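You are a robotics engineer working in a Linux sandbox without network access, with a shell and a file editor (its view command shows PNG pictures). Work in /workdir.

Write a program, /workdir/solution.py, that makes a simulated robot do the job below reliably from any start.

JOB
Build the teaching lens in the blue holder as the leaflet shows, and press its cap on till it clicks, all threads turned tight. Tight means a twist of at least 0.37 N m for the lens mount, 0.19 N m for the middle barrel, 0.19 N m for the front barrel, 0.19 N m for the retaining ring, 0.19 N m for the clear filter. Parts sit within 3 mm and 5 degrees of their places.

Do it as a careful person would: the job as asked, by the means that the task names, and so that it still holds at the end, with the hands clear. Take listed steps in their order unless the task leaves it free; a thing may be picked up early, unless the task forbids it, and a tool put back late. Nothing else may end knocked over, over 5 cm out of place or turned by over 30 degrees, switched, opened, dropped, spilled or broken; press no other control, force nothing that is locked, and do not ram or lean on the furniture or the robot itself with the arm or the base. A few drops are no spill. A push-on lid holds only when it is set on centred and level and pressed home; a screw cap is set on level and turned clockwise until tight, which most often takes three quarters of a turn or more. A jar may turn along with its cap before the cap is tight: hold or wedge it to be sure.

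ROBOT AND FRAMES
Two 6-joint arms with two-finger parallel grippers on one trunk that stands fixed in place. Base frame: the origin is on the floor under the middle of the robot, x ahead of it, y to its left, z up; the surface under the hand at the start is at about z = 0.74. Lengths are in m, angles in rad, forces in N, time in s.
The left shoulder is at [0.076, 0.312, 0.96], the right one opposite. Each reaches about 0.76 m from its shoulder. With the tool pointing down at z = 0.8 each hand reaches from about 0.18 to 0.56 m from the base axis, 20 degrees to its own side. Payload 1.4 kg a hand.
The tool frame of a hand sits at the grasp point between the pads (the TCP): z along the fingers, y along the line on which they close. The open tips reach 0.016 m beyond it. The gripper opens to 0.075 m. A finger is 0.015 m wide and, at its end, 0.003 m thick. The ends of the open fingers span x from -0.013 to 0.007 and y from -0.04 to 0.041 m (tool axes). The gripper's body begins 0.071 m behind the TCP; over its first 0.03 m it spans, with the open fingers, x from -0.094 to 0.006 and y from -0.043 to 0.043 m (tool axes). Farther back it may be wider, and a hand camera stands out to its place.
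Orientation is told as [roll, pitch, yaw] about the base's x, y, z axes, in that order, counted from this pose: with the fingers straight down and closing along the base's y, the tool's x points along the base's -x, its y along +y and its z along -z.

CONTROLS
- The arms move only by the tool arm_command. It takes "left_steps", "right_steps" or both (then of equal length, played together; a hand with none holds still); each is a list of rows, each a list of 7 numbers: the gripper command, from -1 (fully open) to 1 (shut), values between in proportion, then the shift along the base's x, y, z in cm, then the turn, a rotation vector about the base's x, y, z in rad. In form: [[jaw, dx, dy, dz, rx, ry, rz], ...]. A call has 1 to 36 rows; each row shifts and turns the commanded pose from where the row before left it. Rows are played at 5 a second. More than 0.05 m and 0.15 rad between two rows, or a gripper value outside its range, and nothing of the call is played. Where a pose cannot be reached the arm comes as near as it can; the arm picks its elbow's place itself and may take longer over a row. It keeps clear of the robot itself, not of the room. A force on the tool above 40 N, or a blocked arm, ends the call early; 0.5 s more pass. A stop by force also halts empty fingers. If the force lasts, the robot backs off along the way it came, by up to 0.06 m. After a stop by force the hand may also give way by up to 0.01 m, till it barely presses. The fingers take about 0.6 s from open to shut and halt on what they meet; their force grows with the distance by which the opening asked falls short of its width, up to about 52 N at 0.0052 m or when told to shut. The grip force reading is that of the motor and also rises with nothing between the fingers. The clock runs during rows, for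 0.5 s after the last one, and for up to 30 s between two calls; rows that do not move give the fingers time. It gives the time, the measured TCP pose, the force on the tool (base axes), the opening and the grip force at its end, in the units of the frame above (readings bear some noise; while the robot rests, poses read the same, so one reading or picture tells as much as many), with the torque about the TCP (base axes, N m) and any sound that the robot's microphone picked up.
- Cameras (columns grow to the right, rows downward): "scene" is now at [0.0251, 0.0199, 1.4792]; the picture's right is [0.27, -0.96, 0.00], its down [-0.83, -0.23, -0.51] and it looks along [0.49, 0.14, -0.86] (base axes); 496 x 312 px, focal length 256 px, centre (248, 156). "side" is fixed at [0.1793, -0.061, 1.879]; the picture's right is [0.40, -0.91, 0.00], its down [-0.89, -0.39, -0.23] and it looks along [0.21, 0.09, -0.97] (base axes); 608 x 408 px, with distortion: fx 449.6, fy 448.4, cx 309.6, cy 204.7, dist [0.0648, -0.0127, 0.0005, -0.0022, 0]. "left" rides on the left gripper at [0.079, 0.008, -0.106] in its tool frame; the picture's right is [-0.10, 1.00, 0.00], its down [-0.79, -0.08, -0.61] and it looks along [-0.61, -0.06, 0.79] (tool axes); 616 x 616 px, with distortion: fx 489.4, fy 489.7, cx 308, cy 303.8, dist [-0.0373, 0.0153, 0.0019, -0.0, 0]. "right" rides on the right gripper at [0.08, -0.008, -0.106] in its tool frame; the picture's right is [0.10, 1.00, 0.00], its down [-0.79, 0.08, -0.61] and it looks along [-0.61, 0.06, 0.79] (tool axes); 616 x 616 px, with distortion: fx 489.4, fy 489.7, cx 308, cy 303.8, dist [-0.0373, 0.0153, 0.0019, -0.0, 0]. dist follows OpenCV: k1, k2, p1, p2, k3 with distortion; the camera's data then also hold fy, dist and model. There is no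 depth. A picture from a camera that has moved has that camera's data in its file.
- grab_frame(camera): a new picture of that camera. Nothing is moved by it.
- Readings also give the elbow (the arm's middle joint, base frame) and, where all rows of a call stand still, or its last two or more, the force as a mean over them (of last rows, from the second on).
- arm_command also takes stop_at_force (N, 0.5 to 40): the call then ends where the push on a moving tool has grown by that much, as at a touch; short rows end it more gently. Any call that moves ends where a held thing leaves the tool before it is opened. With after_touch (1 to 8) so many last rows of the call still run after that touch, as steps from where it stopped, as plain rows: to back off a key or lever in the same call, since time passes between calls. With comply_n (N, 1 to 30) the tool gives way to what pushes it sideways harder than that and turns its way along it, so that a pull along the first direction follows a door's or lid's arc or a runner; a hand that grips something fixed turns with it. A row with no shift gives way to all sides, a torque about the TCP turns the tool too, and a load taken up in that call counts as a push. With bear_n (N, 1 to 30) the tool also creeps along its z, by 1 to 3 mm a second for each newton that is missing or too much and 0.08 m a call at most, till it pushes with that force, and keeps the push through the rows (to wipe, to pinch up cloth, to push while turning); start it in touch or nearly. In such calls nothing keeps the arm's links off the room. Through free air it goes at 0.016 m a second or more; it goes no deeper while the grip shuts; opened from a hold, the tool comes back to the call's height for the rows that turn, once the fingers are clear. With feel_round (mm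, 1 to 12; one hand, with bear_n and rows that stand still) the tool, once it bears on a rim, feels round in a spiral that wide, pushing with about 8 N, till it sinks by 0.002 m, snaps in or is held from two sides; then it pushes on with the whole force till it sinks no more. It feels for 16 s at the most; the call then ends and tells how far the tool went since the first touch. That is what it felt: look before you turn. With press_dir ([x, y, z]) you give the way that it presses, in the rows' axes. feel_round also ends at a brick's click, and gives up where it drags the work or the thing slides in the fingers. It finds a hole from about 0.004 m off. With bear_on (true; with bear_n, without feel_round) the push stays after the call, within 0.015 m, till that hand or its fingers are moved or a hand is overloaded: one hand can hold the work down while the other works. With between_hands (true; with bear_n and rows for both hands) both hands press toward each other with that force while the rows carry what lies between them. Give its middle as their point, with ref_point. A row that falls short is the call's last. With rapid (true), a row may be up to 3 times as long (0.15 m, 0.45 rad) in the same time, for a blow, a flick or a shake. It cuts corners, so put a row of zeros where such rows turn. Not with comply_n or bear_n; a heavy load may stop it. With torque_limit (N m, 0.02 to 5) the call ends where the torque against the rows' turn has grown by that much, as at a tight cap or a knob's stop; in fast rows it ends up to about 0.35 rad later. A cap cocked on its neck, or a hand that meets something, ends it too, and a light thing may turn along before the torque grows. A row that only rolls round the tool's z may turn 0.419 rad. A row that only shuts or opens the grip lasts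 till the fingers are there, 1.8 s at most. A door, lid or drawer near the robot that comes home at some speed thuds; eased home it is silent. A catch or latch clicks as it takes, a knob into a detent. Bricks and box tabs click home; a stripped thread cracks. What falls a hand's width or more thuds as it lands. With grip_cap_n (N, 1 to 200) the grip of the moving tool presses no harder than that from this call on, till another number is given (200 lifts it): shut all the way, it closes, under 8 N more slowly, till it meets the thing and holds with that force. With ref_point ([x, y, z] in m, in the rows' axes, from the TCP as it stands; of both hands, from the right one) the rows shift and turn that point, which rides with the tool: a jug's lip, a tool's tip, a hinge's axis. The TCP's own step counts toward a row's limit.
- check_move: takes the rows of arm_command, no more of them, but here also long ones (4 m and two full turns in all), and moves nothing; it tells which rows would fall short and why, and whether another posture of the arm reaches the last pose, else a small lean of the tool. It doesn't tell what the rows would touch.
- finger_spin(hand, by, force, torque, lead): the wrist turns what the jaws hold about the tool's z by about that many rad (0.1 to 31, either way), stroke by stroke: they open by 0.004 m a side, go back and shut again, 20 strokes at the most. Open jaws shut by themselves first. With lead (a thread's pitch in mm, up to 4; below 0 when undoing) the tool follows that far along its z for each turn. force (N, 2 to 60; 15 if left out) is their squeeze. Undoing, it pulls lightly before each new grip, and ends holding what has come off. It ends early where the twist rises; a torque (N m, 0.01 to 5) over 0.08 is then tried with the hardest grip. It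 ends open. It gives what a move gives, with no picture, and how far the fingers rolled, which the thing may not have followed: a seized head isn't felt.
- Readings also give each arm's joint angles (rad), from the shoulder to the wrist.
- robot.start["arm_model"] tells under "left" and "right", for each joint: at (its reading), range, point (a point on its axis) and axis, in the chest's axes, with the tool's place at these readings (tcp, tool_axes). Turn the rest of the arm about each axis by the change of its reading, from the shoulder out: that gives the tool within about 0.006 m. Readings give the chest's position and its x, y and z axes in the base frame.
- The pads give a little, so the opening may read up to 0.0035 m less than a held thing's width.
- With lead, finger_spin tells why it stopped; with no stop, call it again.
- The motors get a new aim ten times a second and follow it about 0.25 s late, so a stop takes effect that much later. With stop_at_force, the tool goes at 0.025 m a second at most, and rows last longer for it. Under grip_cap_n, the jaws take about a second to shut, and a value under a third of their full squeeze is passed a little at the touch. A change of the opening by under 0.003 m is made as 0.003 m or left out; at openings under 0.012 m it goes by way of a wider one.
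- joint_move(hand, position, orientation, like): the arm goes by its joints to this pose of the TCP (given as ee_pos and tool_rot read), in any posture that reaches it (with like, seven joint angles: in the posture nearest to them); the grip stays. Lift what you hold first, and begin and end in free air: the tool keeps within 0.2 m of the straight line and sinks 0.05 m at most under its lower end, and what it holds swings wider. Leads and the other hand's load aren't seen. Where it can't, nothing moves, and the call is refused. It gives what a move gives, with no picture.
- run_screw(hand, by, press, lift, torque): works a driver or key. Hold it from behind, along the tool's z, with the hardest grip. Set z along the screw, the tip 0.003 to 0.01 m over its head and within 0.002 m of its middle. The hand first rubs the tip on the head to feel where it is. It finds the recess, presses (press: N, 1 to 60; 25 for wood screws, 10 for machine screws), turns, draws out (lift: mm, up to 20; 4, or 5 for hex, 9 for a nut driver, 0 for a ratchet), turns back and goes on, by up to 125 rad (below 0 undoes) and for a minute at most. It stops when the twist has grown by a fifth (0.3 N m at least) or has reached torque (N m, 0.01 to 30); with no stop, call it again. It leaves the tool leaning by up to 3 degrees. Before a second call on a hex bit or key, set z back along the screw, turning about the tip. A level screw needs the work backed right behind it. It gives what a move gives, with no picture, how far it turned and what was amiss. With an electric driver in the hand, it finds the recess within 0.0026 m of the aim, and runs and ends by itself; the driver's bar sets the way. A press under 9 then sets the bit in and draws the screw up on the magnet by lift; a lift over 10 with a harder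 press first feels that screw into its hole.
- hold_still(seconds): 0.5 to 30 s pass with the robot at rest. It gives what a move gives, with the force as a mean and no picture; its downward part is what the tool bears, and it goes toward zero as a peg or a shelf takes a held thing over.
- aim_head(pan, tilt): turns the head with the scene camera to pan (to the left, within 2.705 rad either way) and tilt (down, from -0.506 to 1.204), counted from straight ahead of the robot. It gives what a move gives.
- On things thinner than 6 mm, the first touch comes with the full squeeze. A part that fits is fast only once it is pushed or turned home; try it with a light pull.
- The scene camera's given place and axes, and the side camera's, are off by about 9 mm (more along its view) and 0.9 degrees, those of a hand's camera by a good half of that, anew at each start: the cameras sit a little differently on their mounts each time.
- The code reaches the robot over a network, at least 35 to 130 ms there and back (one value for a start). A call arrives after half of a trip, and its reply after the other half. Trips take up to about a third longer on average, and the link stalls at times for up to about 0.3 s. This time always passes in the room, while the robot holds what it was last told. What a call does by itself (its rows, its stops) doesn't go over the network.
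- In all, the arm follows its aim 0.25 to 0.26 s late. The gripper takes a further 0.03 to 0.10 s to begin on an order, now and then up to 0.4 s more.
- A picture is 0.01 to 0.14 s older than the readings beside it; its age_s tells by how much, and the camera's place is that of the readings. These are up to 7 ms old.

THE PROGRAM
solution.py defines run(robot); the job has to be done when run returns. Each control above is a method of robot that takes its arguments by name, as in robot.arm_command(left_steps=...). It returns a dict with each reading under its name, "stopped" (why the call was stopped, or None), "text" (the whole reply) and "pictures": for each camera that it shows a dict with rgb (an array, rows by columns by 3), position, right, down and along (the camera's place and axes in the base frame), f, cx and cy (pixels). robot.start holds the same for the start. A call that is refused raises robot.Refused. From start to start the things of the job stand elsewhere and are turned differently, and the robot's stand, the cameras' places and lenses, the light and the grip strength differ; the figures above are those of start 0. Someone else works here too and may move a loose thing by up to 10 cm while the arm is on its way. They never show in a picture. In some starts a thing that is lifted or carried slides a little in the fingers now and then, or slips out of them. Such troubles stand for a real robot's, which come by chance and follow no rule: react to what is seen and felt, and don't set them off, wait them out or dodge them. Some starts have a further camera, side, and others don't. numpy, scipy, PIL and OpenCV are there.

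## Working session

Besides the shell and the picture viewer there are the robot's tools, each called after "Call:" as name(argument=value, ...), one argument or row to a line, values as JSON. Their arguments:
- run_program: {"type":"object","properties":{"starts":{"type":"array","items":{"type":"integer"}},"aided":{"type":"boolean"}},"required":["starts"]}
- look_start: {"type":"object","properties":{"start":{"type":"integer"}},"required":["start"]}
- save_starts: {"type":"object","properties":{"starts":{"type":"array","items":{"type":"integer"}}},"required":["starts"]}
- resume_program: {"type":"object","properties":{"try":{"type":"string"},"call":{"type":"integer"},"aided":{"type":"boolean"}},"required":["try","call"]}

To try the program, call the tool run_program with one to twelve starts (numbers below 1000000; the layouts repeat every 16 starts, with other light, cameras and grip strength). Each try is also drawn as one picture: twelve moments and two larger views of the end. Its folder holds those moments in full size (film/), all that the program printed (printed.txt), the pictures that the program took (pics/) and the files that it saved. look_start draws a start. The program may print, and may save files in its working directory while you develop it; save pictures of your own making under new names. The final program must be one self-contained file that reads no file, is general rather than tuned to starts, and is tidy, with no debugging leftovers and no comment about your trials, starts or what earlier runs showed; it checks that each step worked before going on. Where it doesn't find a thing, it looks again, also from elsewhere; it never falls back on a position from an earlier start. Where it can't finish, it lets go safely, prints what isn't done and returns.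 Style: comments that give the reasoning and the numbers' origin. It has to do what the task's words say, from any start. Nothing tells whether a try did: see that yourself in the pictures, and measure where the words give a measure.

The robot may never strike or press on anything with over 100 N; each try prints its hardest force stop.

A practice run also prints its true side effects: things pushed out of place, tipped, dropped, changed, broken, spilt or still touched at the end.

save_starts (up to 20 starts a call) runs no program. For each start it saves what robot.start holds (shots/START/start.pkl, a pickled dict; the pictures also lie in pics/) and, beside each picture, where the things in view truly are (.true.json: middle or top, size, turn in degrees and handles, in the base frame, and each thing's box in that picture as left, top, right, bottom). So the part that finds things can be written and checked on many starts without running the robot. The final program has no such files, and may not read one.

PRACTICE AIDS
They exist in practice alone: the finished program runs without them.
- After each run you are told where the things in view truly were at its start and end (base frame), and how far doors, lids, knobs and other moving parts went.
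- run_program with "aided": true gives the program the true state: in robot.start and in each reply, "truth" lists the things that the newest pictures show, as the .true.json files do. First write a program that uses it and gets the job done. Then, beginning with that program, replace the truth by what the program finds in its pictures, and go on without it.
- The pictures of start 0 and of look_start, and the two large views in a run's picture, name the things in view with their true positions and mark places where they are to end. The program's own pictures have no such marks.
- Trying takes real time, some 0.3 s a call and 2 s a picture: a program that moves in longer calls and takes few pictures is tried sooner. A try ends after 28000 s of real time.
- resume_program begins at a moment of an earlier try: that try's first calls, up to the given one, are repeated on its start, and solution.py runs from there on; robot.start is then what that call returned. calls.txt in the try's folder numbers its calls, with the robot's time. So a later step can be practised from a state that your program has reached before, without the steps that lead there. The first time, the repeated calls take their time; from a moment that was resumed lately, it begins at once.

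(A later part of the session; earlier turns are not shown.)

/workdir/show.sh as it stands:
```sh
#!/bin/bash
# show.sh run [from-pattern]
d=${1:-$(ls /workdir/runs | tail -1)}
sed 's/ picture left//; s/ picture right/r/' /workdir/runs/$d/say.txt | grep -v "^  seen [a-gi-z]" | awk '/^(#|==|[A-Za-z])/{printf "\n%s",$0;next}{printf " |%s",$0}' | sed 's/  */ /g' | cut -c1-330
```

```bash
cd /workdir; cat dev/devtools.py dev/x0.py dev/x3.py dev/x2.py
```

```text
# ---- development only
import pickle, traceback, time
np.set_printoptions(precision=4, suppress=True, linewidth=200)


def say(*a):
    with open('say.txt', 'a') as f:
        print(*a, file=f)


class Recorder:
    def __init__(s, robot, n=0):
        s.r = robot; s.start = robot.start; s.Refused = robot.Refused; s.n = n; s.log = []; s.truth = {}; s.job = None
        s.std = set(robot.start) | {h + x for h in SIDES for x in ('_mean force', " joints allow a turn about the tool's z of")} | {'truth'}
        s.note(robot.start)

    def note(s, r):
        for t in r.get('truth') or []:
            s.truth[t['name']] = t

    def __getattr__(s, name):
        def f(**k):
            r = getattr(s.r, name)(**k); s.n += 1; s.note(r)
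            e = dict(n=s.n, name=name, k=k, r={a: b for a, b in r.items() if a not in ('pictures', 'text')})
            if name == 'grab_frame':
                e['state'] = freeze(s.job); say('#%d picture' % s.n, k['camera'])
            elif name == 'arm_command':
                h = 'left' if 'left_steps' in k else 'right'; e['cmd0'] = s.job.hands[h].command
                p, R = s.job.rig.tool(h, np.array(r[h + '_joint angles'])[[0, 1, 3, 4, 5, 6]])
                say('#%d t=%.0f %s rows %d' % (s.n, r['clock'], h[0], len(k[h + '_steps'])), 'p', p, 'yaw %.2f' % yaw_of(R), 'F', r.get(h + '_mean force') or r[h + '_force'], 'T', r[h + '_ft_torque'],
                    'op', r[h + '_opening'], r[h + '_finger_force'], {a: b for a, b in k.items() if 'steps' not in a} or '', r['stopped'] or '', {a: b for a, b in r.items() if a not in s.std} or '')
            s.log.append(e)
            return r
        return f

    def save(s):
        pickle.dump(s.log, open('log.pkl', 'wb'))


def freeze(job):
    ix = lambda p: None if p is None else THINGS.index(p)
    d = {k: v for k, v in job.__dict__.items() if k not in ('robot', 'hands', 'rig', 'stack', 'last')}
    import io
    class P(pickle.Pickler):
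        def persistent_id(s, o): return ('part', THINGS.index(o)) if isinstance(o, Part) else None
    b = io.BytesIO()
    P(b).dump(dict(job=d, rig=job.rig.__dict__, stack=job.stack.__dict__, last={a: v for a, v in job.last.items() if a not in ('pictures', 'text')},
                   hands={h: {k: v for k, v in x.__dict__.items() if k not in ('job', 'rig')} for h, x in job.hands.items()}))
    return b.getvalue()


def thaw(job, data):
    import io
    class U(pickle.Unpickler):
        def persistent_load(s, i): return THINGS[i[1]]
    d = U(io.BytesIO(data)).load()
    job.__dict__.update(d['job']); job.rig.__dict__.update(d['rig'])
    for h in SIDES: job.hands[h].__dict__.update(d['hands'][h])
    job.stack = HOLDER.shape
    for p in job.built: job.stack = job.stack.carrying(p.shape, p.seat)
    return d


def checkpoint(job, tag):
    rec = job.robot
    pickle.dump((freeze(job), rec.truth), open('state_%d.pkl' % rec.n, 'wb')); say('== CHECKPOINT', rec.n, tag)


def truly(job, *names):
    for n in names:
        t = job.robot.truth.get(n)
        if t: say('  TRUTH', n, t['centre'], 'foot', t['foot_top_z'], 'yaw', t['yaw'], 'tilt', t['tilt'])


def harness(robot, body, resume=None):
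    rec = Recorder(robot, resume[1] if resume else 0); job = Job(rec); rec.job = job
    if resume:
        data, truth = pickle.load(open('/workdir/runs/%s/state_%d.pkl' % resume, 'rb')); thaw(job, data); rec.truth = truth
        if 'clock' not in robot.start:
            job.last = thaw(job, data)['last']; rec.std |= set(job.last)
    try:
        body(job)
    except Exception:
        say(traceback.format_exc()); print(traceback.format_exc()[-600:])
    finally:
        rec.save()


def aided_start(job, sides=('right', 'left')):
    rig = job.rig
    for side, hand in job.hands.items():
        hand.go(*PARK[side], step=0.045)
    job.call('aim_head', pan=0.2, tilt=1.0)
    v = View(job.call('grab_frame', camera='scene')['pictures']['scene']); im = v.rgb.astype(int)
    m = ((im[..., 2] - im[..., 0] > 35) & (im[..., 2] - im[..., 1] > 15)).astype(np.uint8)
    n, l, st, ce = cv2.connectedComponentsWithStats(m); r = v.given[1] @ v.rays(ce[np.argmax(st[1:, 4]) + 1])[0]
    rig.put(HOLDER, v.given[0] + r * (0.755 - v.given[0][2]) / r[2], 0.015)
    for part in KIT:
        t = job.robot.truth.get(part.name)
        if t: rig.put(part, np.array(t['centre']), 0.001); job.loose.append(part)
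    H = rig.place(HOLDER)
    for side in sides:
        hand = job.hands[side]; b = bearing(side, H); views = []
        for k, (dy, tilt, d) in enumerate([(0, 0.1, 0.33), (0.6, 0.3, 0.28), (-0.6, 0.1, 0.28), (-0.5, 0.5, 0.26), (0.1, 0.45, 0.22)]):
            p, R = job.viewpoint(hand, H if side == 'left' else np.array([0.5, -0.05, TABLE]), b + dy, tilt, d)
            while not hand.reaches(p, R): p = p - heading(b) * 0.01
            job.travel(hand, p, R)
            view = job.picture(hand)
            if k == 0:
                e, C = measure_mount(side, [view, View(job.robot.start['pictures'][side])]); rig.reset(rig.first[side] + rig.MOUNT, e, C); say('mount', e * 1e3, np.sqrt(np.diag(C)) * 1e3)
            job.look(hand, view)
        say('rig', side, rig.x[rig.first[side]:][:28] * 1e3, 'holder', rig.place(HOLDER))


def find_again(job, part):
    job.call('grab_frame', camera='scene')
    t = job.robot.truth[part.name]; say('MOVED?', job.rig.place(part), t); job.rig.put(part, np.array(t['centre']), 0.001)
Job.find_again = find_again


def wr(f): return np.r_[-f * UP, 0, 0, 0]


def xalign(job, hand, yaw, z, looks=1):
    part = hand.load; rig = job.rig
    for k in range(looks):
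        p, R = hand.pose_to_hold(rig.place(HOLDER) + UP * z, yaw)
        hand.go(p, R, step=0.012, rest=1); hand.settle(p, R, hand.grasp[0], tries=2)
        xlook(job, hand)


def xlook(job, hand):
    view = job.picture(hand); job.measure_load(hand, view); job.look(hand, view, limit=3); truly(job, hand.load.name)
    f, a = hand.held(); say('  held est', f, 'rel', ((f - job.rig.place(HOLDER)) * 1e3).round(1), np.degrees(a[:2]).round(1))


def xfoot(job, hand, tag=''):
    f, a = hand.held(); d = f - job.rig.place(HOLDER); say('   ', tag, 'foot', (d * 1e3).round(1), np.degrees(a[:2]).round(1)); return d


def xinsert(job, hand):
    part = hand.load; rig = job.rig; H = rig.place(HOLDER); yaw = bearing('left', H) + (0.6 if part.fit == 'thread' else 0)
    z = max(job.stack.height, 0.044) + 0.014
    job.travel(hand, *hand.pose_to_hold(H + UP * z, yaw)); xlook(job, hand)
    xalign(job, hand, yaw, job.stack.height + 0.005)
    checkpoint(job, 'hover ' + part.name)
    if part.entry < job.stack.height - 0.003: xalign(job, hand, yaw, part.entry + 0.004)
    H = rig.place(HOLDER); z = part.entry + 0.003
    p, R = hand.pose_to_hold(H + UP * z, yaw); hand.settle(p, R, hand.grasp[0], tries=3)
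    for k in range(14):
        d = xfoot(job, hand, 'seek')
        if k and d[2] > last - 0.0004 and k > 2 and (norm(d[:2]) < 0.0007 or d[2] < part.entry - 0.0025): break
        last = d[2]
        hand.bias[:2] -= 0.7 * d[:2] * (k > 0)
        hand.play([hand.pose_to_hold(H + UP * (d[2] - 0.002), yaw)] * 3, wrench=wr(min(1 + k, 3)))
    xlook(job, hand); checkpoint(job, 'in ' + part.name)
    return yaw


def spun(job, p, R, angle):
    H = job.rig.place(HOLDER); T = turn(angle)
    return H + T @ (p - H), T @ R


def xscrew(job, hand, overload=0):
    part = hand.load; H = job.rig.place(HOLDER); b = bearing('left', H); tilt = math.acos(-hand.pose()[1][2, 2]); total = 0
    for stroke in range(6):
        p, R = hand.pose(); y0 = yaw_of(R); hand.bias[2:] = 0
        for k in range(1, 30):
            if y0 - 0.08 * k < b - 0.75: break
            q = p.copy(); q[2] = hand.pose()[0][2]
            hand.play([spun(job, q, R, -0.08 * k + d) for d in (0.04, 0, 0)], wrench=wr(3 if stroke == 0 and k < 6 else 1)); xfoot(job, hand, 'turn %.2f' % (total + 0.08 * k))
            if hand.read('ft_torque')[2] > 0.55:
                if not overload: xlook(job, hand); return
                overload -= 1
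        total += 0.08 * (k - 1); xlook(job, hand)
        p, R = job.let_go(hand)
        p, R = grip_pose(part, H + UP * hand_z(job, part), yaw_of(R), tilt)
        a = b + 0.6 - yaw_of(R); n = math.ceil(a / 0.12)
        hand.play([spun(job, p, R, a * k / n) for k in range(1, n + 1)]); p, R = spun(job, p, R, a); hand.settle(p, R, within=0.0008, tries=2)
        hand.set_jaws(0); p, R = hand.pose(); hand.load, hand.grasp = part, (R.T @ (H + UP * hand_z(job, part) - p), R[2])


def hand_z(job, part): return job.robot.truth[part.name]['centre'][2] - part.shape.height / 2 - TABLE


def xfinish(job, hand):
    part = hand.load; p, R = job.let_go(hand)
    z = max(job.stack.height, part.seat + part.shape.height) + TABLE + 0.035
    hand.go(np.r_[p[:2], max(z, 0.82)], R, step=0.015, rest=1)
    view = job.picture(hand); truly(job, part.name); part.seat = hand_z(job, part); say('SEAT', part.name, part.seat)
    job.built.append(part); job.stack = job.stack.carrying(part.shape, part.seat); job.look(hand, view); checkpoint(job, 'built ' + part.name)


def xbuild(job, parts, overload=0):
    hand = job.hands['left']
    for part in parts:
        job.fetch(part); xinsert(job, hand)
        if part.fit == 'thread': xscrew(job, hand, overload if part is not KIT[0] else 0)
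        xfinish(job, hand)


def body(job):
    aided_start(job); checkpoint(job, 'calibrated')
    xbuild(job, KIT[:4], 3)


def run(robot):
    harness(robot, body)


def body(job):
    hand = job.hands['left']; part = KIT[0]; H = job.rig.place(HOLDER); yaw = 0.27
    def at(z, y, n=3, pic=False):
        hand.play([hand.pose_to_hold(H + UP * z * MM, y)] * n); say('   cmd z', z, 'yaw %.2f' % y, 'foot', (hand.held()[0] - H) * 1e3)
        if pic: job.picture(hand); truly(job, part.name)
    for z in (24, 20, 14, 8, 2, -4): at(z, yaw, 4, z in (14, 2, -4))
    for z in (10, 20, 26, 32): at(z, yaw, 4, z in (20, 32))
    for z in (24, 18, 10): at(z, yaw, 4, z == 10)
    for k in range(1, 5): at(12, yaw - 0.08 * k, 3, k == 4)
    y = yaw - 0.32
    for z in (20, 28, 36, 24, 14): at(z, y, 4, z == 36)
    for k in range(1, 21): at(14, y - 0.06 * k, 3, k % 2 == 0)
    y -= 1.2
    for k in range(1, 13): at(16, y + 0.06 * k, 3, k % 2 == 0)


def run(robot):
    harness(robot, body, ('011_start14', 36))
```

```bash
cd /workdir; ./show.sh 013_start14 | awk '/CHECKPOINT 131/{f=1} f' | cut -c1-260 | head -90; ls runs/013_start14/pics | tail -30
```

```text
== CHECKPOINT 131 built aperture ring
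fetch middle barrel [ 0.357 -0.194 0.74 ] (np.float64(1.7763568394002506e-16), np.float64(-1.0294842352707338), np.float64(0.42))
#132 t=151 l rows 18 p [ 0.3499 -0.1902 0.826 ] yaw -1.03 F [-0.9, 1.8, 0.1] T [-0.04, -0.03, 0.02] op 0.0611 0.1 
#133
#134 t=152 l rows 2 p [ 0.353 -0.1898 0.8312] yaw -1.03 F [0.6, 0.3, 0.2] T [0.01, 0.0, 0.05] op 0.0611 0.1 
#135 t=154 l rows 6 p [ 0.3538 -0.191 0.7802] yaw -1.03 F [0.5, 0.0, 0.4] T [0.04, 0.04, 0.01] op 0.0611 0.0 
#136
#137 t=155 l rows 2 p [ 0.3538 -0.1891 0.7741] yaw -1.03 F [0.0, 0.4, 0.0] T [0.03, 0.01, 0.02] op 0.0611 0.2 
#138 t=156 l rows 2 p [ 0.3553 -0.1906 0.7728] yaw -1.03 F [-0.7, 0.2, -0.1] T [0.01, -0.01, 0.01] op 0.0611 0.0 | settled [-0.5843 -0.1074 0.1786]
#139 t=158 l rows 1 p [ 0.3552 -0.1904 0.773 ] yaw -1.03 F [0.64, -1.26, 0.2] T [0.03, 0.03, 0.03] op 0.0479 55.0 
#140 t=159 l rows 4 p [ 0.3527 -0.1844 0.8231] yaw -1.03 F [-0.5, 0.6, -1.5] T [-0.02, 0.01, 0.06] op 0.0477 55.1 
#141 | load middle barrel score 0.54 moved [ 0.6 -0.1 3.4] [ 0.2 0.9 -0.1]
#142 t=164 l rows 18 p [0.5123 0.1408 0.8507] yaw 0.26 F [0.2, 0.2, -0.8] T [0.02, 0.01, 0.03] op 0.0477 54.5 
#143 | load middle barrel score 0.52 moved [ 0.6 0.1 -0.8] [-0.5 0.3 0.2] | seen holder score 0.73 share 0.69 miss [ 0.6 0.3 -0.1] [0.1 0.1 0.1] | TRUTH middle barrel [0.518, 0.142, 0.835] foot [0.815, 0.856] yaw 71.0 tilt 1 | held est [0.5164 0.1413 0.8147] r
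#144 t=165 l rows 2 p [0.512 0.1404 0.8402] yaw 0.26 F [0.8, 0.1, -1.1] T [0.02, 0.0, 0.01] op 0.0477 54.8 
#145 t=166 l rows 2 p [0.5139 0.1393 0.8418] yaw 0.27 F [-0.7, 0.0, -1.2] T [0.01, -0.02, -0.02] op 0.0477 55.1 
#146 t=167 l rows 2 p [0.5143 0.1391 0.8409] yaw 0.27 F [-1.1, 0.1, -0.9] T [-0.04, -0.02, 0.0] op 0.0477 54.7 
#147 | load middle barrel score 0.53 moved [-0.5 0.3 0.6] [-0.2 -0.3 0.1] | seen holder score 0.71 share 0.66 miss [ 0. 0.2 -0.2] [0.1 0. 0.1] | TRUTH middle barrel [0.521, 0.141, 0.826] foot [0.805, 0.848] yaw 71.0 tilt 2 | held est [0.5197 0.1406 0.8052] rel
== CHECKPOINT 147 hover middle barrel
#148 t=168 l rows 2 p [0.5167 0.1384 0.8356] yaw 0.27 F [-0.3, 0.4, -1.0] T [0.01, 0.02, 0.03] op 0.0477 54.9 
#149 t=169 l rows 2 p [0.5142 0.1405 0.8309] yaw 0.27 F [-0.9, 0.0, -0.3] T [-0.01, 0.01, 0.03] op 0.0477 55.3 
#150 t=170 l rows 2 p [0.5141 0.1393 0.8298] yaw 0.27 F [0.8, -0.4, -0.7] T [0.0, -0.04, -0.03] op 0.0477 54.8 
#151 | load middle barrel score 0.54 moved [-0.2 0.1 0.3] [-0.3 -0.1 0.2] | seen holder score 0.63 share 0.63 miss [-0.4 0.1 -0.2] [0. 0. 0.1] | TRUTH middle barrel [0.52, 0.141, 0.815] foot [0.794, 0.836] yaw 71.0 tilt 1 | held est [0.5192 0.141 0.7937] rel [
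#152 t=171 l rows 2 p [0.5143 0.1391 0.8278] yaw 0.26 F [-0.7, -0.7, -1.0] T [0.01, 0.03, 0.02] op 0.0477 54.5 
#153 t=172 l rows 2 p [0.5143 0.1384 0.8287] yaw 0.26 F [-1.5, 0.8, -2.1] T [-0.02, 0.02, -0.03] op 0.0477 54.8 
#154 t=173 l rows 2 p [0.5139 0.1396 0.8299] yaw 0.27 F [0.5, -0.7, -0.8] T [0.0, 0.02, 0.03] op 0.0477 55.2 | seek foot [-0.5 0.6 53.8] [0.3 0.2]
#155 t=174 l rows 3 p [0.5129 0.139 0.8277] yaw 0.26 F [1.16, -0.59, -0.66] T [-0.01, 0.03, -0.01] op 0.0477 54.6 | seek foot [-1.6 -0.3 51.8] [0.3 0.2]
#156 t=176 l rows 3 p [0.5136 0.1397 0.8246] yaw 0.27 F [-1.51, 1.22, -0.14] T [-0.02, 0.03, 0.0] op 0.0477 54.9 | seek foot [-1.5 0.6 48.5] [0.3 0.1]
#157 t=177 l rows 3 p [0.5144 0.1399 0.8241] yaw 0.26 F [-0.96, 0.42, 1.28] T [0.18, 0.12, 0.03] op 0.0477 55.2 | seek foot [-0.3 0.8 47.7] [ 0.3 -0. ]
#158 t=178 l rows 3 p [0.5144 0.1399 0.8241] yaw 0.26 F [-0.54, 0.16, 1.58] T [0.2, 0.11, 0.05] op 0.0477 55.5 | seek foot [-0.3 0.8 47.7] [ 0.3 -0. ]
#159 | load middle barrel score 0.62 moved [ 1.2 -0. -0.7] [ 0.2 -0.1 -0.1] | seen holder score 0.61 share 0.54 miss [ 0.7 -0.5 0.2] [0. 0. 0.] | TRUTH middle barrel [0.52, 0.14, 0.809] foot [0.789, 0.829] yaw 71.0 tilt 0 | held est [0.5184 0.1398 0.7884] rel 
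== CHECKPOINT 159 in middle barrel
#160 t=179 l rows 3 p [0.514 0.1389 0.8239] yaw 0.20 F [-2.5, 1.2, 4.5] T [-0.25, -0.27, 0.06] op 0.0477 54.7 | turn 0.08 foot [-2. -0.7 48.1] [ 1.4 -0. ]
#161 t=181 l rows 3 p [0.5148 0.1399 0.8242] yaw 0.12 F [-0.2, 0.3, 4.7] T [-0.07, -0.07, 0.09] op 0.0477 55.3 | turn 0.16 foot [-1.9 0.2 48. ] [ 1.5 -0.1]
#162 t=182 l rows 3 p [0.5146 0.1406 0.8239] yaw 0.03 F [-4.4, 1.4, 3.1] T [-0.14, -0.27, 0.08] op 0.0477 54.9 | turn 0.24 foot [-2.1 0.4 47.8] [ 1.6 -0.2]
#163 t=183 l rows 3 p [0.5148 0.1405 0.8245] yaw -0.04 F [-1.9, -0.1, 4.1] T [-0.16, -0.11, 0.02] op 0.0477 54.8 | turn 0.32 foot [-2.2 0.1 47.9] [ 1.5 -0.4]
#164 t=184 l rows 3 p [0.5139 0.14 0.8235] yaw -0.13 F [-2.0, 1.0, 3.4] T [-0.14, -0.27, 0.01] op 0.0477 55.5 | turn 0.40 foot [-2.5 -0.2 47.8] [ 1.6 -0.5]
#165 t=185 l rows 3 p [0.5144 0.1409 0.824 ] yaw -0.21 F [-0.3, 0.5, 0.4] T [0.08, 0.06, 0.07] op 0.0477 54.6 | turn 0.48 foot [-2. 0.4 48.2] [ 1.3 -0.5]
#166 t=187 l rows 3 p [0.5151 0.1419 0.8246] yaw -0.29 F [-2.6, 0.2, 0.4] T [0.07, -0.08, 0.04] op 0.0477 54.7 | turn 0.56 foot [-2. 0.9 48.1] [ 1.4 -0.6]
#167 t=188 l rows 3 p [0.5153 0.1421 0.8251] yaw -0.37 F [1.3, -1.9, -0.8] T [0.06, -0.04, 0.04] op 0.0477 55.2 | turn 0.64 foot [-1.8 0.9 48.5] [ 1.2 -0.6]
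#168 t=189 l rows 3 p [0.5149 0.1422 0.8246] yaw -0.45 F [-2.4, -0.2, 0.6] T [0.1, 0.05, 0.03] op 0.0477 55.1 | turn 0.72 foot [-2.1 0.8 48.1] [ 1.1 -0.8]
#169 t=190 l rows 3 p [0.5151 0.1422 0.8249] yaw -0.53 F [-1.2, 1.0, 1.5] T [0.07, 0.21, 0.07] op 0.0477 55.2 | turn 0.80 foot [-2. 1. 47.8] [ 1. -0.9]
#170 t=191 l rows 3 p [0.5152 0.1434 0.8239] yaw -0.61 F [-1.0, 0.4, 1.1] T [0.09, -0.03, 0.05] op 0.0477 55.0 | turn 0.88 foot [-1.9 1.1 48. ] [ 0.9 -0.9]
#171 t=192 l rows 3 p [0.5156 0.1435 0.824 ] yaw -0.69 F [-1.5, 0.1, 0.0] T [0.04, -0.07, 0.03] op 0.0477 54.9 | turn 0.96 foot [-1.8 1.2 48.1] [ 0.9 -1.1]
#172 t=194 l rows 3 p [0.5162 0.1437 0.8241] yaw -0.77 F [-3.2, 1.5, 0.6] T [-0.05, -0.36, 0.0] op 0.0477 54.8 | turn 1.04 foot [-1.5 1.4 48. ] [ 0.9 -1.2]
#173 t=195 l rows 3 p [0.5164 0.1447 0.8241] yaw -0.85 F [-2.1, -0.4, 2.1] T [0.28, -0.04, 0.05] op 0.0477 55.0 | turn 1.12 foot [-1.4 1.9 48.1] [ 1. -1.4]
#174 t=196 l rows 3 p [0.5169 0.1439 0.8245] yaw -0.93 F [-2.9, 0.8, -0.1] T [0.1, -0.46, 0.0] op 0.0477 54.6 | turn 1.20 foot [-1.2 1.9 48. ] [ 0.9 -1.6]
#175 t=197 l rows 3 p [0.5173 0.1448 0.8244] yaw -1.02 F [-4.3, 0.9, 0.1] T [0.24, -0.7, 0.0] op 0.0477 54.8 | turn 1.28 foot [-1.1 2.2 47.9] [ 0.9 -1.7]
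#176 | load middle barrel score 0.65 moved [-1. -0.1 0.5] [ 0.2 -1.9 -0.1] | seen holder score 0.66 share 0.54 miss [ 0.6 -0.3 -0. ] [-0.2 -0.1 -0.1] | TRUTH middle barrel [0.52, 0.14, 0.809] foot [0.789, 0.829] yaw -2.0 tilt 0 | held est [0.5187 0.1409 0.7882
#177 t=198 l rows 2 p [0.5163 0.1439 0.8246] yaw -1.02 F [-1.6, 0.2, -0.4] T [0.0, -0.32, 0.04] op 0.0477 54.6 
#178 t=199 l rows 1 p [0.5166 0.1437 0.8247] yaw -1.02 F [0.27, -0.18, -0.34] T [-0.01, -0.02, 0.01] op 0.0617 0.0 
#179 t=202 l rows 11 p [0.5149 0.1396 0.8237] yaw 0.26 F [-2.1, 1.1, -0.2] T [-0.03, 0.01, -0.05] op 0.0617 0.1 
#180 t=203 l rows 2 p [0.5162 0.1391 0.8233] yaw 0.26 F [-1.8, 1.9, 0.3] T [-0.03, 0.06, -0.01] op 0.0617 0.0 
#181 t=205 l rows 1 p [0.5166 0.1386 0.8232] yaw 0.27 F [0.05, 0.46, 0.65] T [-0.11, -0.09, -0.04] op 0.0481 54.5 
#182 t=206 l rows 3 p [0.516 0.1385 0.8228] yaw 0.20 F [1.0, -0.1, 2.3] T [-0.28, 0.04, 0.02] op 0.0481 55.3 | turn 1.36 foot [-0.1 -0.1 48.9] [-0. 0.1]
#183 t=207 l rows 3 p [0.5165 0.1393 0.8229] yaw 0.12 F [-0.6, 0.9, 0.6] T [-0.27, 0.01, 0.01] op 0.0481 54.8 | turn 1.44 foot [-0.1 0.2 49.1] [0.2 0.1]
#184 t=208 l rows 3 p [0.5164 0.1393 0.8229] yaw 0.04 F [0.7, 0.5, 2.2] T [-0.18, 0.03, 0.04] op 0.0481 55.6 | turn 1.52 foot [-0.1 0.1 49. ] [0.3 0.1]
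#185 t=209 l rows 3 p [0.5159 0.139 0.8226] yaw -0.04 F [-1.4, 0.8, 0.8] T [-0.25, -0.15, 0.0] op 0.0481 54.8 | turn 1.60 foot [-0.3 -0.6 48.9] [ 0.5 -0. ]
#186 t=211 l rows 3 p [0.5164 0.1404 0.8227] yaw -0.12 F [1.7, 0.3, 1.7] T [-0.2, 0.16, 0.05] op 0.0481 54.7 | turn 1.68 foot [ 0.2 -0.3 49.2] [ 0.2 -0. ]
#187 t=212 l rows 3 p [0.5167 0.1399 0.8233] yaw -0.20 F [0.0, 0.1, 0.7] T [-0.24, -0.1, 0.02] op 0.0481 54.9 | turn 1.76 foot [ 0.2 -0.6 49.1] [ 0.2 -0. ]
#188 t=213 l rows 3 p [0.5167 0.1408 0.8228] yaw -0.28 F [0.1, 0.8, 1.3] T [-0.2, -0.06, 0.03] op 0.0481 55.1 | turn 1.84 foot [ 0.5 0.2 48.9] [ 0.4 -0.1]
#189 t=214 l rows 3 p [0.5166 0.1408 0.8228] yaw -0.36 F [1.1, 0.0, 1.4] T [-0.1, 0.01, 0.03] op 0.0481 54.7 | turn 1.92 foot [ 0.4 0.2 49. ] [ 0.4 -0. ]
#190 t=215 l rows 3 p [0.5165 0.1409 0.8226] yaw -0.44 F [-0.1, -0.7, 2.4] T [-0.09, 0.14, 0.05] op 0.0481 54.9 | turn 2.00 foot [ 0.4 -0.1 49. ] [ 0.3 -0.1]
#191 t=216 l rows 3 p [0.5167 0.1415 0.8227] yaw -0.52 F [1.3, -0.6, 1.3] T [-0.02, 0.14, 0.06] op 0.0481 55.0 | turn 2.08 foot [ 0.3 -0.2 49.1] [0.2 0. ]
#192 t=218 l rows 3 p [0.5166 0.1413 0.8228] yaw -0.60 F [0.3, 0.8, -0.1] T [-0.07, 0.17, 0.07] op 0.0481 55.4 | turn 2.16 foot [ 0.3 -0.4 49. ] [-0.1 0.1]
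#193 t=219 l rows 3 p [0.5164 0.1414 0.8223] yaw -0.68 F [0.7, 0.1, 0.5] T [-0.04, 0.17, 0.03] op 0.0481 54.9 | turn 2.24 foot [ 0.3 -0.4 49. ] [0. 0.1]
#194 t=220 l rows 3 p [0.5176 0.1418 0.8233] yaw -0.77 F [2.8, -1.2, 1.0] T [0.08, 0.0, 0.06] op 0.0481 54.8 | turn 2.32 foot [ 0.6 -0.1 49.5] [0.2 0. ]
#195 t=222 l rows 3 p [0.5175 0.142 0.824 ] yaw -0.85 F [1.9, -0.6, -0.3] T [-0.01, 0.2, 0.05] op 0.0481 54.5 | turn 2.40 foot [ 0.4 -0.3 49.4] [0.1 0.1]
#196 t=223 l rows 3 p [0.5173 0.1422 0.8229] yaw -0.92 F [-0.5, 1.0, 0.1] T [-0.06, 0.05, 0.06] op 0.0481 54.8 | turn 2.48 foot [ 0.2 -0.7 49.2] [-0. 0.]
#197 t=224 l rows 3 p [0.5172 0.1416 0.823 ] yaw -1.01 F [-0.8, 0.2, 0.5] T [-0.2, 0.03, 0.08] op 0.0481 54.4 | turn 2.56 foot [ 0.2 -1.2 49.1] [-0. 0.1]
#198 | load middle barrel score 0.65 moved [ 2.6 -0.5 -0.1] [-0.2 0.3 0.1] | seen holder score 0.66 share 0.53 miss [-0.4 -0.1 -0.5] [-0. -0. -0.] | TRUTH middle barrel [0.52, 0.14, 0.809] foot [0.789, 0.829] yaw -75.0 tilt 0 | held est [0.5188 0.1407 0.788 ] 
#199 t=225 l rows 2 p [0.5177 0.1415 0.8233] yaw -1.01 F [-0.6, 0.1, 0.4] T [-0.03, -0.14, 0.0] op 0.0481 54.6 
#200 t=226 l rows 1 p [0.5182 0.1421 0.8233] yaw -1.01 F [0.14, -0.15, 0.29] T [-0.02, -0.01, 0.02] op 0.0619 0.1 
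#201 t=229 l rows 11 p [0.5168 0.1414 0.825 ] yaw 0.27 F [1.0, 0.4, -0.2] T [0.0, 0.03, 0.02] op 0.0619 0.1 
#202 t=230 l rows 2 p [0.5164 0.1389 0.8229] yaw 0.26 F [-0.6, 0.4, 0.5] T [0.0, -0.03, -0.01] op 0.0619 0.0 
#203 t=231 l rows 2 p [0.5171 0.1386 0.8231] yaw 0.26 F [-0.4, 0.2, -0.5] T [0.03, 0.04, -0.01] op 0.0619 0.1 
#204 t=232 l rows 1 p [0.5171 0.1386 0.8224] yaw 0.26 F [0.04, -0.18, 0.7] T [0.02, 0.1, 0.02] op 0.0483 54.8 
#205 t=234 l rows 3 p [0.5169 0.1387 0.8224] yaw 0.20 F [1.5, 0.4, -0.7] T [-0.19, -0.01, 0.05] op 0.0483 55.2 | turn 2.64 foot [ 0. -0.1 49. ] [-0. -0.1]
#206 t=235 l rows 3 p [0.5166 0.1393 0.8219] yaw 0.12 F [-0.1, 1.3, 0.9] T [-0.19, -0.11, 0.06] op 0.0483 54.7 | turn 2.72 foot [ 0.1 -0.1 49. ] [ 0. -0.2]
#207 t=236 l rows 3 p [0.5165 0.1387 0.8224] yaw 0.04 F [0.2, 2.1, 0.7] T [-0.27, -0.19, 0.06] op 0.0483 54.8 | turn 2.80 foot [ 0.2 -0.5 48.6] [ 0.1 -0.1]
#208 t=237 l rows 3 p [0.5169 0.1393 0.8223] yaw -0.04 F [-0.1, -0.2, 0.1] T [-0.17, -0.13, 0.01] op 0.0483 55.2 | turn 2.88 foot [ 0.4 -0.4 48.7] [-0.1 -0.2]
#209 t=238 l rows 3 p [0.5167 0.1394 0.8226] yaw -0.13 F [2.2, 0.5, 1.1] T [-0.06, 0.18, 0.1] op 0.0483 54.6 | turn 2.96 foot [ 0.4 -0.5 48.6] [-0.3 -0.1]
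#210 t=240 l rows 3 p [0.5171 0.1398 0.8224] yaw -0.20 F [0.0, 0.4, 1.7] T [-0.14, -0.07, 0.04] op 0.0483 54.4 | turn 3.04 foot [ 0.7 -0.2 48.5] [-0.1 -0.1]
#211 t=241 l rows 3 p [0.5172 0.1397 0.8225] yaw -0.28 F [-0.6, 0.1, 0.9] T [-0.21, -0.11, 0.04] op 0.0483 54.8 | turn 3.12 foot [ 0.7 -0.4 48.6] [-0.1 -0.1]
#212 t=242 l rows 3 p [0.5164 0.1396 0.8219] yaw -0.36 F [0.8, 0.4, 0.4] T [-0.17, -0.05, 0.06] op 0.0483 55.2 | turn 3.20 foot [ 0.2 -1.2 48.6] [-0. -0.]
#213 t=243 l rows 3 p [0.5166 0.1393 0.822 ] yaw -0.44 F [0.3, 0.4, -0.3] T [-0.11, 0.08, 0.06] op 0.0483 54.7 | turn 3.28 foot [ 0.1 -1.4 48.6] [-0.1 -0.1]
#214 t=244 l rows 3 p [0.5167 0.1396 0.8221] yaw -0.53 F [1.7, 0.3, 1.5] T [-0.03, 0.2, 0.03] op 0.0483 54.6 | turn 3.36 foot [ 0.1 -1.7 48.5] [-0.3 0.1]
#215 t=245 l rows 3 p [0.5171 0.1406 0.8222] yaw -0.60 F [1.4, -0.3, 0.0] T [-0.04, 0.23, 0.08] op 0.0483 55.1 | turn 3.44 foot [ 0.4 -1.4 48.5] [-0.5 0.3]
#216 t=247 l rows 3 p [0.517 0.1402 0.8219] yaw -0.69 F [0.0, 0.0, -0.5] T [-0.12, -0.11, 0.03] op 0.0483 55.3 | turn 3.52 foot [ 0.4 -1.5 48.6] [-0.2 0.1]
#217 t=248 l rows 3 p [0.5173 0.1405 0.8222] yaw -0.76 F [0.2, -0.6, 0.3] T [-0.08, 0.27, 0.03] op 0.0483 55.7 | turn 3.60 foot [ 0.6 -1.4 48.7] [-0.4 0.2]
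154_left.json
154_left.png
157_left.json
157_left.png
160_left.json
160_left.png
165_left.json
165_left.png
168_left.json
168_left.png
172_left.json
172_left.png
176_left.json
176_left.png
185_left.json
185_left.png
204_left.json
204_left.png
228_left.json
228_left.png
254_left.json
254_left.png
278_left.json
278_left.png
303_left.json
303_left.png
327_left.json
327_left.png
337_left.json
337_left.png
```

```bash
cd /workdir; cat dev/mont.py; cat dev/refine.py; sed -n 1,105p dev/vis0.py | head -110; python3 -c "
import json
d=json.load(open('shots/14/pics/000_scene.true.json')) if __import__('os').path.exists('shots/14/pics/000_scene.true.json') else None
print(d)
"; ls shots/14 shots/14/pics pics | head -30
```

```text
import pickle,cv2,numpy as np,sys
def montage(ims,cols,path,size=None):
    if size: ims=[cv2.resize(i,size,interpolation=cv2.INTER_CUBIC) for i in ims]
    ims=list(ims)
    while len(ims)%cols: ims.append(np.zeros_like(ims[0]))
    cv2.imwrite(path,np.vstack([np.hstack(ims[i:i+cols]) for i in range(0,len(ims),cols)]))
def label(im,t):
    im=np.ascontiguousarray(im);cv2.putText(im,t,(3,14),0,0.5,(0,255,255),1);return im
from kin import *;from vis0 import *;from mont import *
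import copy
def refine(m,obs,fixed,ranges=(4,4,3,3,2,2,2,2),sig=(0.01,0.03)):
    """obs: list of [view,c,a]; fixed: set of (edge,0/1)"""
    m=copy.deepcopy(m);m['edges']=[list(e) for e in m['edges']];E=len(m['edges'])
    for R in ranges:
        H=np.zeros((2*E,2*E));b=np.zeros(2*E);sc=[]
        for o in obs:
            f=fit(m,o[0],o[1],o[2],ranges=(R,R),sig=sig)
            if f is None: continue
            o[1],o[2]=f['c'],f['a'];sc.append(f['score'])
            K=np.zeros((len(f['r']),2*E));i=np.arange(len(K))
            K[i,2*f['I']]=(f['g']*f['U']).sum(1)*1e-3;K[i,2*f['I']+1]=(f['g']@f['a'])*1e-3*np.array([len(m['edges'][j])==2 for j in f['I']])
            w=f['w'];J=f['J'];A=np.linalg.inv(f['H']+np.diag([1/sig[0]**2]*3+[1/sig[1]**2]*2));B=(K.T*w)@J
            H+=(K.T*w)@K-B@A@B.T;b+=K.T@(w*f['r'])-B@A@(J.T@(w*f['r']))
        D=np.full(2*E,8.);
        for e,k in fixed: D[2*e+k]=1e9
        d=np.linalg.solve(H+np.diag(D),b)*1.3
        for i,e in enumerate(m['edges']):
            e[0]+=d[2*i]
            if len(e)==2: e[1]+=d[2*i+1]
    m['edges']=[tuple(round(float(x),2) for x in e) for e in m['edges']]
    return m,np.mean(sc)
import numpy as np, cv2
from kin import rotv, logr
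def frame_of(a):
    x=np.cross([0,1.,0] if abs(a[1])<0.9 else [1.,0,0],a);x/=np.linalg.norm(x);return np.column_stack([x,np.cross(a,x),a])
class View:
    def __init__(s,pic):
        s.rgb=pic['rgb'];s.fx=pic['f'];s.fy=pic.get('fy',pic['f']);s.cx=pic['cx'];s.cy=pic['cy']
        s.dist=np.array(pic.get('dist',np.zeros(5)),float)
        s.R=np.column_stack([pic['right'],pic['down'],pic['along']]);u,_,v=np.linalg.svd(s.R);s.R=u@v;s.p=np.array(pic['position'])
        s.im=cv2.GaussianBlur(s.rgb.astype(np.float32),(0,0),0.6);s.h,s.w=s.im.shape[:2];s.mask=None;s._o=None
    def project(s,X):
        x=X[...,0]/X[...,2];y=X[...,1]/X[...,2];r=x*x+y*y;k1,k2,p1,p2,k3=s.dist;g=1+r*(k1+r*(k2+r*k3))
        return np.stack([s.fx*(x*g+2*p1*x*y+p2*(r+2*x*x))+s.cx,s.fy*(y*g+p1*(r+2*y*y)+2*p2*x*y)+s.cy],-1)
    def ray(s,uv):
        K=np.array([[s.fx,0,s.cx],[0,s.fy,s.cy],[0,0,1]]);n=cv2.undistortPoints(np.array(uv,float).reshape(-1,1,2),K,s.dist).reshape(-1,2)
        return np.column_stack([n,np.ones(len(n))])
    def orient(s):
        if s._o is None:
            g=cv2.GaussianBlur(np.sqrt(s.im+4),(0,0),0.8);gx=cv2.Sobel(g,cv2.CV_32F,1,0)/8;gy=cv2.Sobel(g,cv2.CV_32F,0,1)/8
            a=(gx*gx).mean(2);b=(gx*gy).mean(2);c=(gy*gy).mean(2);n=a+c+0.07**2
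            s._o=np.dstack([(a-c)/n,2*b/n])
        return s._o
def hidden(X,eye,slabs):
    """X, eye in the part's frame"""
    d=eye-X;out=np.zeros(len(X),bool);dz=np.where(abs(d[:,2])<1e-9,1e-9,d[:,2])
    A=(d[:,:2]**2).sum(1)+1e-12;B=(d[:,:2]*X[:,:2]).sum(1);C=(X[:,:2]**2).sum(1)
    for ri,ro,z0,z1 in slabs:
        ta=(z0-X[:,2])/dz;tb=(z1-X[:,2])/dz;t0=np.maximum(np.minimum(ta,tb),0);t1=np.minimum(np.maximum(ta,tb),1)
        f=lambda t:(A*t+2*B)*t+C
        out|=(t1>t0)&(f(np.clip(-B/A,t0,t1))<ro*ro)&(np.maximum(f(t0),f(t1))>ri*ri)
    return out
def samples(m,v,c,a,gap=3.0):
    """visible edge points (camera frame), tangents, edge ids, radial dirs"""
    F=frame_of(a);eye=-F.T@c;k=v.fx/np.linalg.norm(c)/gap;P=[];T=[];I=[];U=[]
    az=np.arctan2(eye[1],eye[0]);ed=np.hypot(eye[0],eye[1])
    for i,e in enumerate(m['edges']):
        r=e[0]*1e-3
        if len(e)==2:
            n=max(12,int(2*np.pi*r*k));t=az+(np.arange(n)+.5)*2*np.pi/n;u=np.column_stack([np.cos(t),np.sin(t),0*t])
            P.append(u*r+[0,0,e[1]*1e-3]);T.append(np.column_stack([-u[:,1],u[:,0],0*t]))
        else:
            if ed<r*1.3: continue
            n=max(1,int((e[2]-e[1])*1e-3*k*ed/np.linalg.norm(eye)));z=(e[1]+(e[2]-e[1])*(np.arange(n)+.5)/n)*1e-3
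            t=az+np.repeat([-1,1],n)*np.arccos(r/ed);u=np.column_stack([np.cos(t),np.sin(t),0*t])
            P.append(u*r+np.outer(np.tile(z,2),[0,0,1]));T.append(np.outer(np.repeat([-1,1],n),[0,0,1.]))
        I.append(np.full(len(u),i));U.append(u)
    P,T,I,U=map(np.concatenate,(P,T,I,U))
    k=~hidden(P,eye,np.array(m['slabs'])*1e-3+np.array([1,-1,1,-1])*m.get('shrink',0.5)*1e-3)
    X=P[k]@F.T+c;T=T[k]@F.T;I=I[k];U=U[k]@F.T
    uv=v.project(X);t=v.project(X+T*1e-4)-uv;t/=np.linalg.norm(t,axis=1)[:,None]+1e-12
    k=(X[:,2]>0.02)&(uv[:,0]>4)&(uv[:,1]>4)&(uv[:,0]<v.w-5)&(uv[:,1]<v.h-5)
    if v.mask is not None: k[k]=v.mask[uv[k,1].round().astype(int),uv[k,0].round().astype(int)]==0
    return X[k],uv[k],t[k],I[k],U[k]
def search(v,uv,t,R):
    o=v.orient();o=cv2.copyMakeBorder(o,R,R,R,R,cv2.BORDER_CONSTANT);S=np.zeros((2*R+1,2*R+1),np.float32)
    c2=t[:,1]**2-t[:,0]**2;s2=-2*t[:,0]*t[:,1]
    for (x,y),a,b in zip(uv.round().astype(int),c2,s2):
        w=o[y:y+2*R+1,x:x+2*R+1];S+=a*w[...,0]+b*w[...,1]
    S/=max(len(uv),1);j=np.unravel_index(S.argmax(),S.shape);return S[j],np.array([j[1]-R,j[0]-R],float)
def measure(v,uv,t,R):
    n=np.column_stack([t[:,1],-t[:,0]]);s=np.arange(-R-1,R+1.01,0.5)
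    G=uv[:,None]+n[:,None]*s[None,:,None];pr=0
    for o in(-1.2,0,1.2):
        g=(G+t[:,None]*o).astype(np.float32);pr=pr+cv2.remap(v.im,g[...,0],g[...,1],cv2.INTER_CUBIC,borderMode=cv2.BORDER_REPLICATE)/3
    d=pr[:,2:]-pr[:,:-2];mag=np.sqrt((d*d).mean(2));s=s[1:-1]
    rel=mag/np.sqrt(pr[:,1:-1].mean(2)+4)/2
    pk=(mag[:,1:-1]>=mag[:,:-2])&(mag[:,1:-1]>mag[:,2:])
    q=rel[:,1:-1]**2/(rel[:,1:-1]**2+0.15**2)
    sc=pk*q*np.exp(-0.5*(s[1:-1]/(0.6*R))**2);j=sc.argmax(1);i=np.arange(len(j))
    a,b,c=mag[i,j],mag[i,j+1],mag[i,j+2]
    off=s[j+1]+0.5*np.clip(0.5*(a-c)/np.minimum(a-2*b+c,-1e-6),-.5,.5)
    return n,off,q[i,j]*pk[i,j]
def dproj(v,X,n):
    z=X[:,2];return np.column_stack([v.fx*n[:,0]/z,v.fy*n[:,1]/z,-(v.fx*n[:,0]*X[:,0]+v.fy*n[:,1]*X[:,1])/z**2])
def fit(m,v,c,a,ranges=(5,4,3,3,2,2,2),sig=(0.01,0.03),a0=None):
    c0=c.copy();a0=a.copy() if a0 is None else a0
    for R in ranges:
        X,uv,t,I,U=samples(m,v,c,a)
        if len(X)<10: return None
        n,off,q=measure(v,uv,t,R);g=dproj(v,X,n);F=frame_of(a)
        J=np.column_stack([g,np.cross(X-c,g)@F[:,:2]])
        Pw=np.array([1/sig[0]**2]*3+[1/sig[1]**2]*2);e0=np.r_[c0-c,F[:,:2].T@np.cross(a,a0)];d=np.zeros(5)
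        for k in range(4):
            r=off-J@d;w=q/(1+(r/(0.3*R))**2)**2*0.5;H=(J.T*w)@J;d=np.linalg.solve(H+np.diag(Pw),J.T@(w*off)+Pw*e0)
        c=c+d[:3];a=rotv(F[:,:2]@d[3:])@a
    r=off-J@d
    return dict(c=c,a=a,H=H,J=J,r=r,w=w,q=q,I=I,uv=uv,n=n,off=off,g=g,U=U,score=float(np.mean(q*np.exp(-0.5*(r/0.7)**2))))
def find(m,v,c,a,R=40,scales=(0.92,0.96,1,1.04,1.08),**k):
    best=[]
    for s in scales:
        X,uv,t,I,U=samples(m,v,c*s,a,4)
        if len(X)<10: continue
        sc,d=search(v,uv,t,R);r=v.ray(v.project(c)+d)[0];c1=r/np.linalg.norm(r)*np.linalg.norm(c)*s
        w=np.cross(c,c1)/np.linalg.norm(c)/np.linalg.norm(c1)
        best.append((sc,c1,rotv(w)@a))
    best.sort(key=lambda b:-b[0]);F=[f for f in(fit(m,v,b[1],b[2],**k) for b in best[:3]) if f]
    return max(F,key=lambda f:f['score']) if F else None
def draw(m,v,c,a,Z=3,half=95,gamma=0.7,ids=False):
    X,uv,t,I,U=samples(m,v,c,a,4);ce=(uv.max(0)+uv.min(0))/2 if len(uv) else np.array([300,300]);half=half or (uv.max(0)-uv.min(0)).max()/2+8
    N=int(Z) if Z>50 else int(2*half*Z);Z=N/2/half
    M=np.array([[-Z,0,N/2+Z*ce[0]],[0,-Z,N/2+Z*ce[1]]])
    im=cv2.warpAffine((255*(v.rgb[...,::-1]/255.)**gamma).astype(np.uint8),M,(N,N),flags=cv2.INTER_CUBIC)
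    col=[(0,0,255),(0,200,0),(255,0,0),(0,200,255),(255,0,255),(255,255,0)]
    for p,i in zip(uv,I): cv2.circle(im,tuple((16*(M@[*p,1])).round().astype(int)),20,col[i%6],-1,cv2.LINE_AA,4)
    return im
{'time_s': 0.0, 'things': [{'name': 'small lens cell', 'centre': [0.424, 0.2, 0.752], 'size': [0.03, 0.03, 0.024], 'yaw': 112.0, 'tilt': 0, 'foot_top_z': [0.74, 0.764], 'box': [258, 114, 265, 124]}, {'name': 'aperture ring', 'centre': [0.415, 0.34, 0.749], 'size': [0.057, 0.057, 0.018], 'yaw': -3.0, 'tilt': 0, 'foot_top_z': [0.74, 0.757], 'box': [224, 101, 237, 115]}, {'name': 'iris unit', 'centre': [0.363, 0.527, 0.749], 'size': [0.036, 0.036, 0.018], 'yaw': 15.0, 'tilt': 0, 'foot_top_z': [0.74, 0.758], 'box': [182, 95, 191, 105]}, {'name': 'flat lens cell', 'centre': [0.479, -0.199, 0.747], 'size': [0.036, 0.036, 0.015], 'yaw': 12.0, 'tilt': 0, 'foot_top_z': [0.74, 0.755], 'box': [356, 145, 367, 155]}, {'name': 'focus ring', 'centre': [0.578, 0.036, 0.752], 'size': [0.058, 0.058, 0.024], 'yaw': 171.0, 'tilt': 0, 'foot_top_z': [0.74, 0.764], 'box': [306, 99, 321, 114]}, {'name': 'large lens cell', 'centre': [0.519, 0.261, 0.75], 'size': [0.042, 0.042, 0.02], 'yaw': 164.0, 'tilt': 0, 'foot_top_z': [0.74, 0.76]}, {'name': 'lens mount', 'centre': [0.349, 0.241, 0.757], 'size': [0.054, 0.054, 0.034], 'yaw': 1.0, 'tilt': 0, 'foot_top_z': [0.74, 0.774], 'box': [237, 122, 251, 136]}, {'name': 'middle barrel', 'centre': [0.357, -0.194, 0.76], 'size': [0.057, 0.057, 0.04], 'yaw': -3.0, 'tilt': 0, 'foot_top_z': [0.74, 0.78], 'box': [342, 169, 361, 185]}, {'name': 'front barrel', 'centre': [0.424, -0.085, 0.762], 'size': [0.058, 0.058, 0.044], 'yaw': -38.0, 'tilt': 0, 'foot_top_z': [0.74, 0.784], 'box': [320, 139, 339, 157]}, {'name': 'retaining ring', 'centre': [0.568, -0.128, 0.751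], 'size': [0.058, 0.058, 0.022], 'yaw': -76.0, 'tilt': 0, 'foot_top_z': [0.74, 0.762], 'box': [342, 117, 359, 132]}, {'name': 'clear filter', 'centre': [0.396, 0.114, 0.745], 'size': [0.056, 0.056, 0.01], 'yaw': -73.0, 'tilt': 0, 'foot_top_z': [0.74, 0.75], 'box': [270, 127, 285, 141]}, {'name': 'front cap', 'centre': [0.593, 0.158, 0.746], 'size': [0.057, 0.057, 0.012], 'yaw': -164.0, 'tilt': 0, 'foot_top_z': [0.74, 0.752]}]}
pics:

shots/14:
pics
start.pkl

shots/14/pics:
000_left.json
000_left.png
000_left.true.json
000_right.json
000_right.png
000_right.true.json
000_scene.json
000_scene.png
000_scene.true.json
000_side.json
000_side.png
000_side.true.json
```

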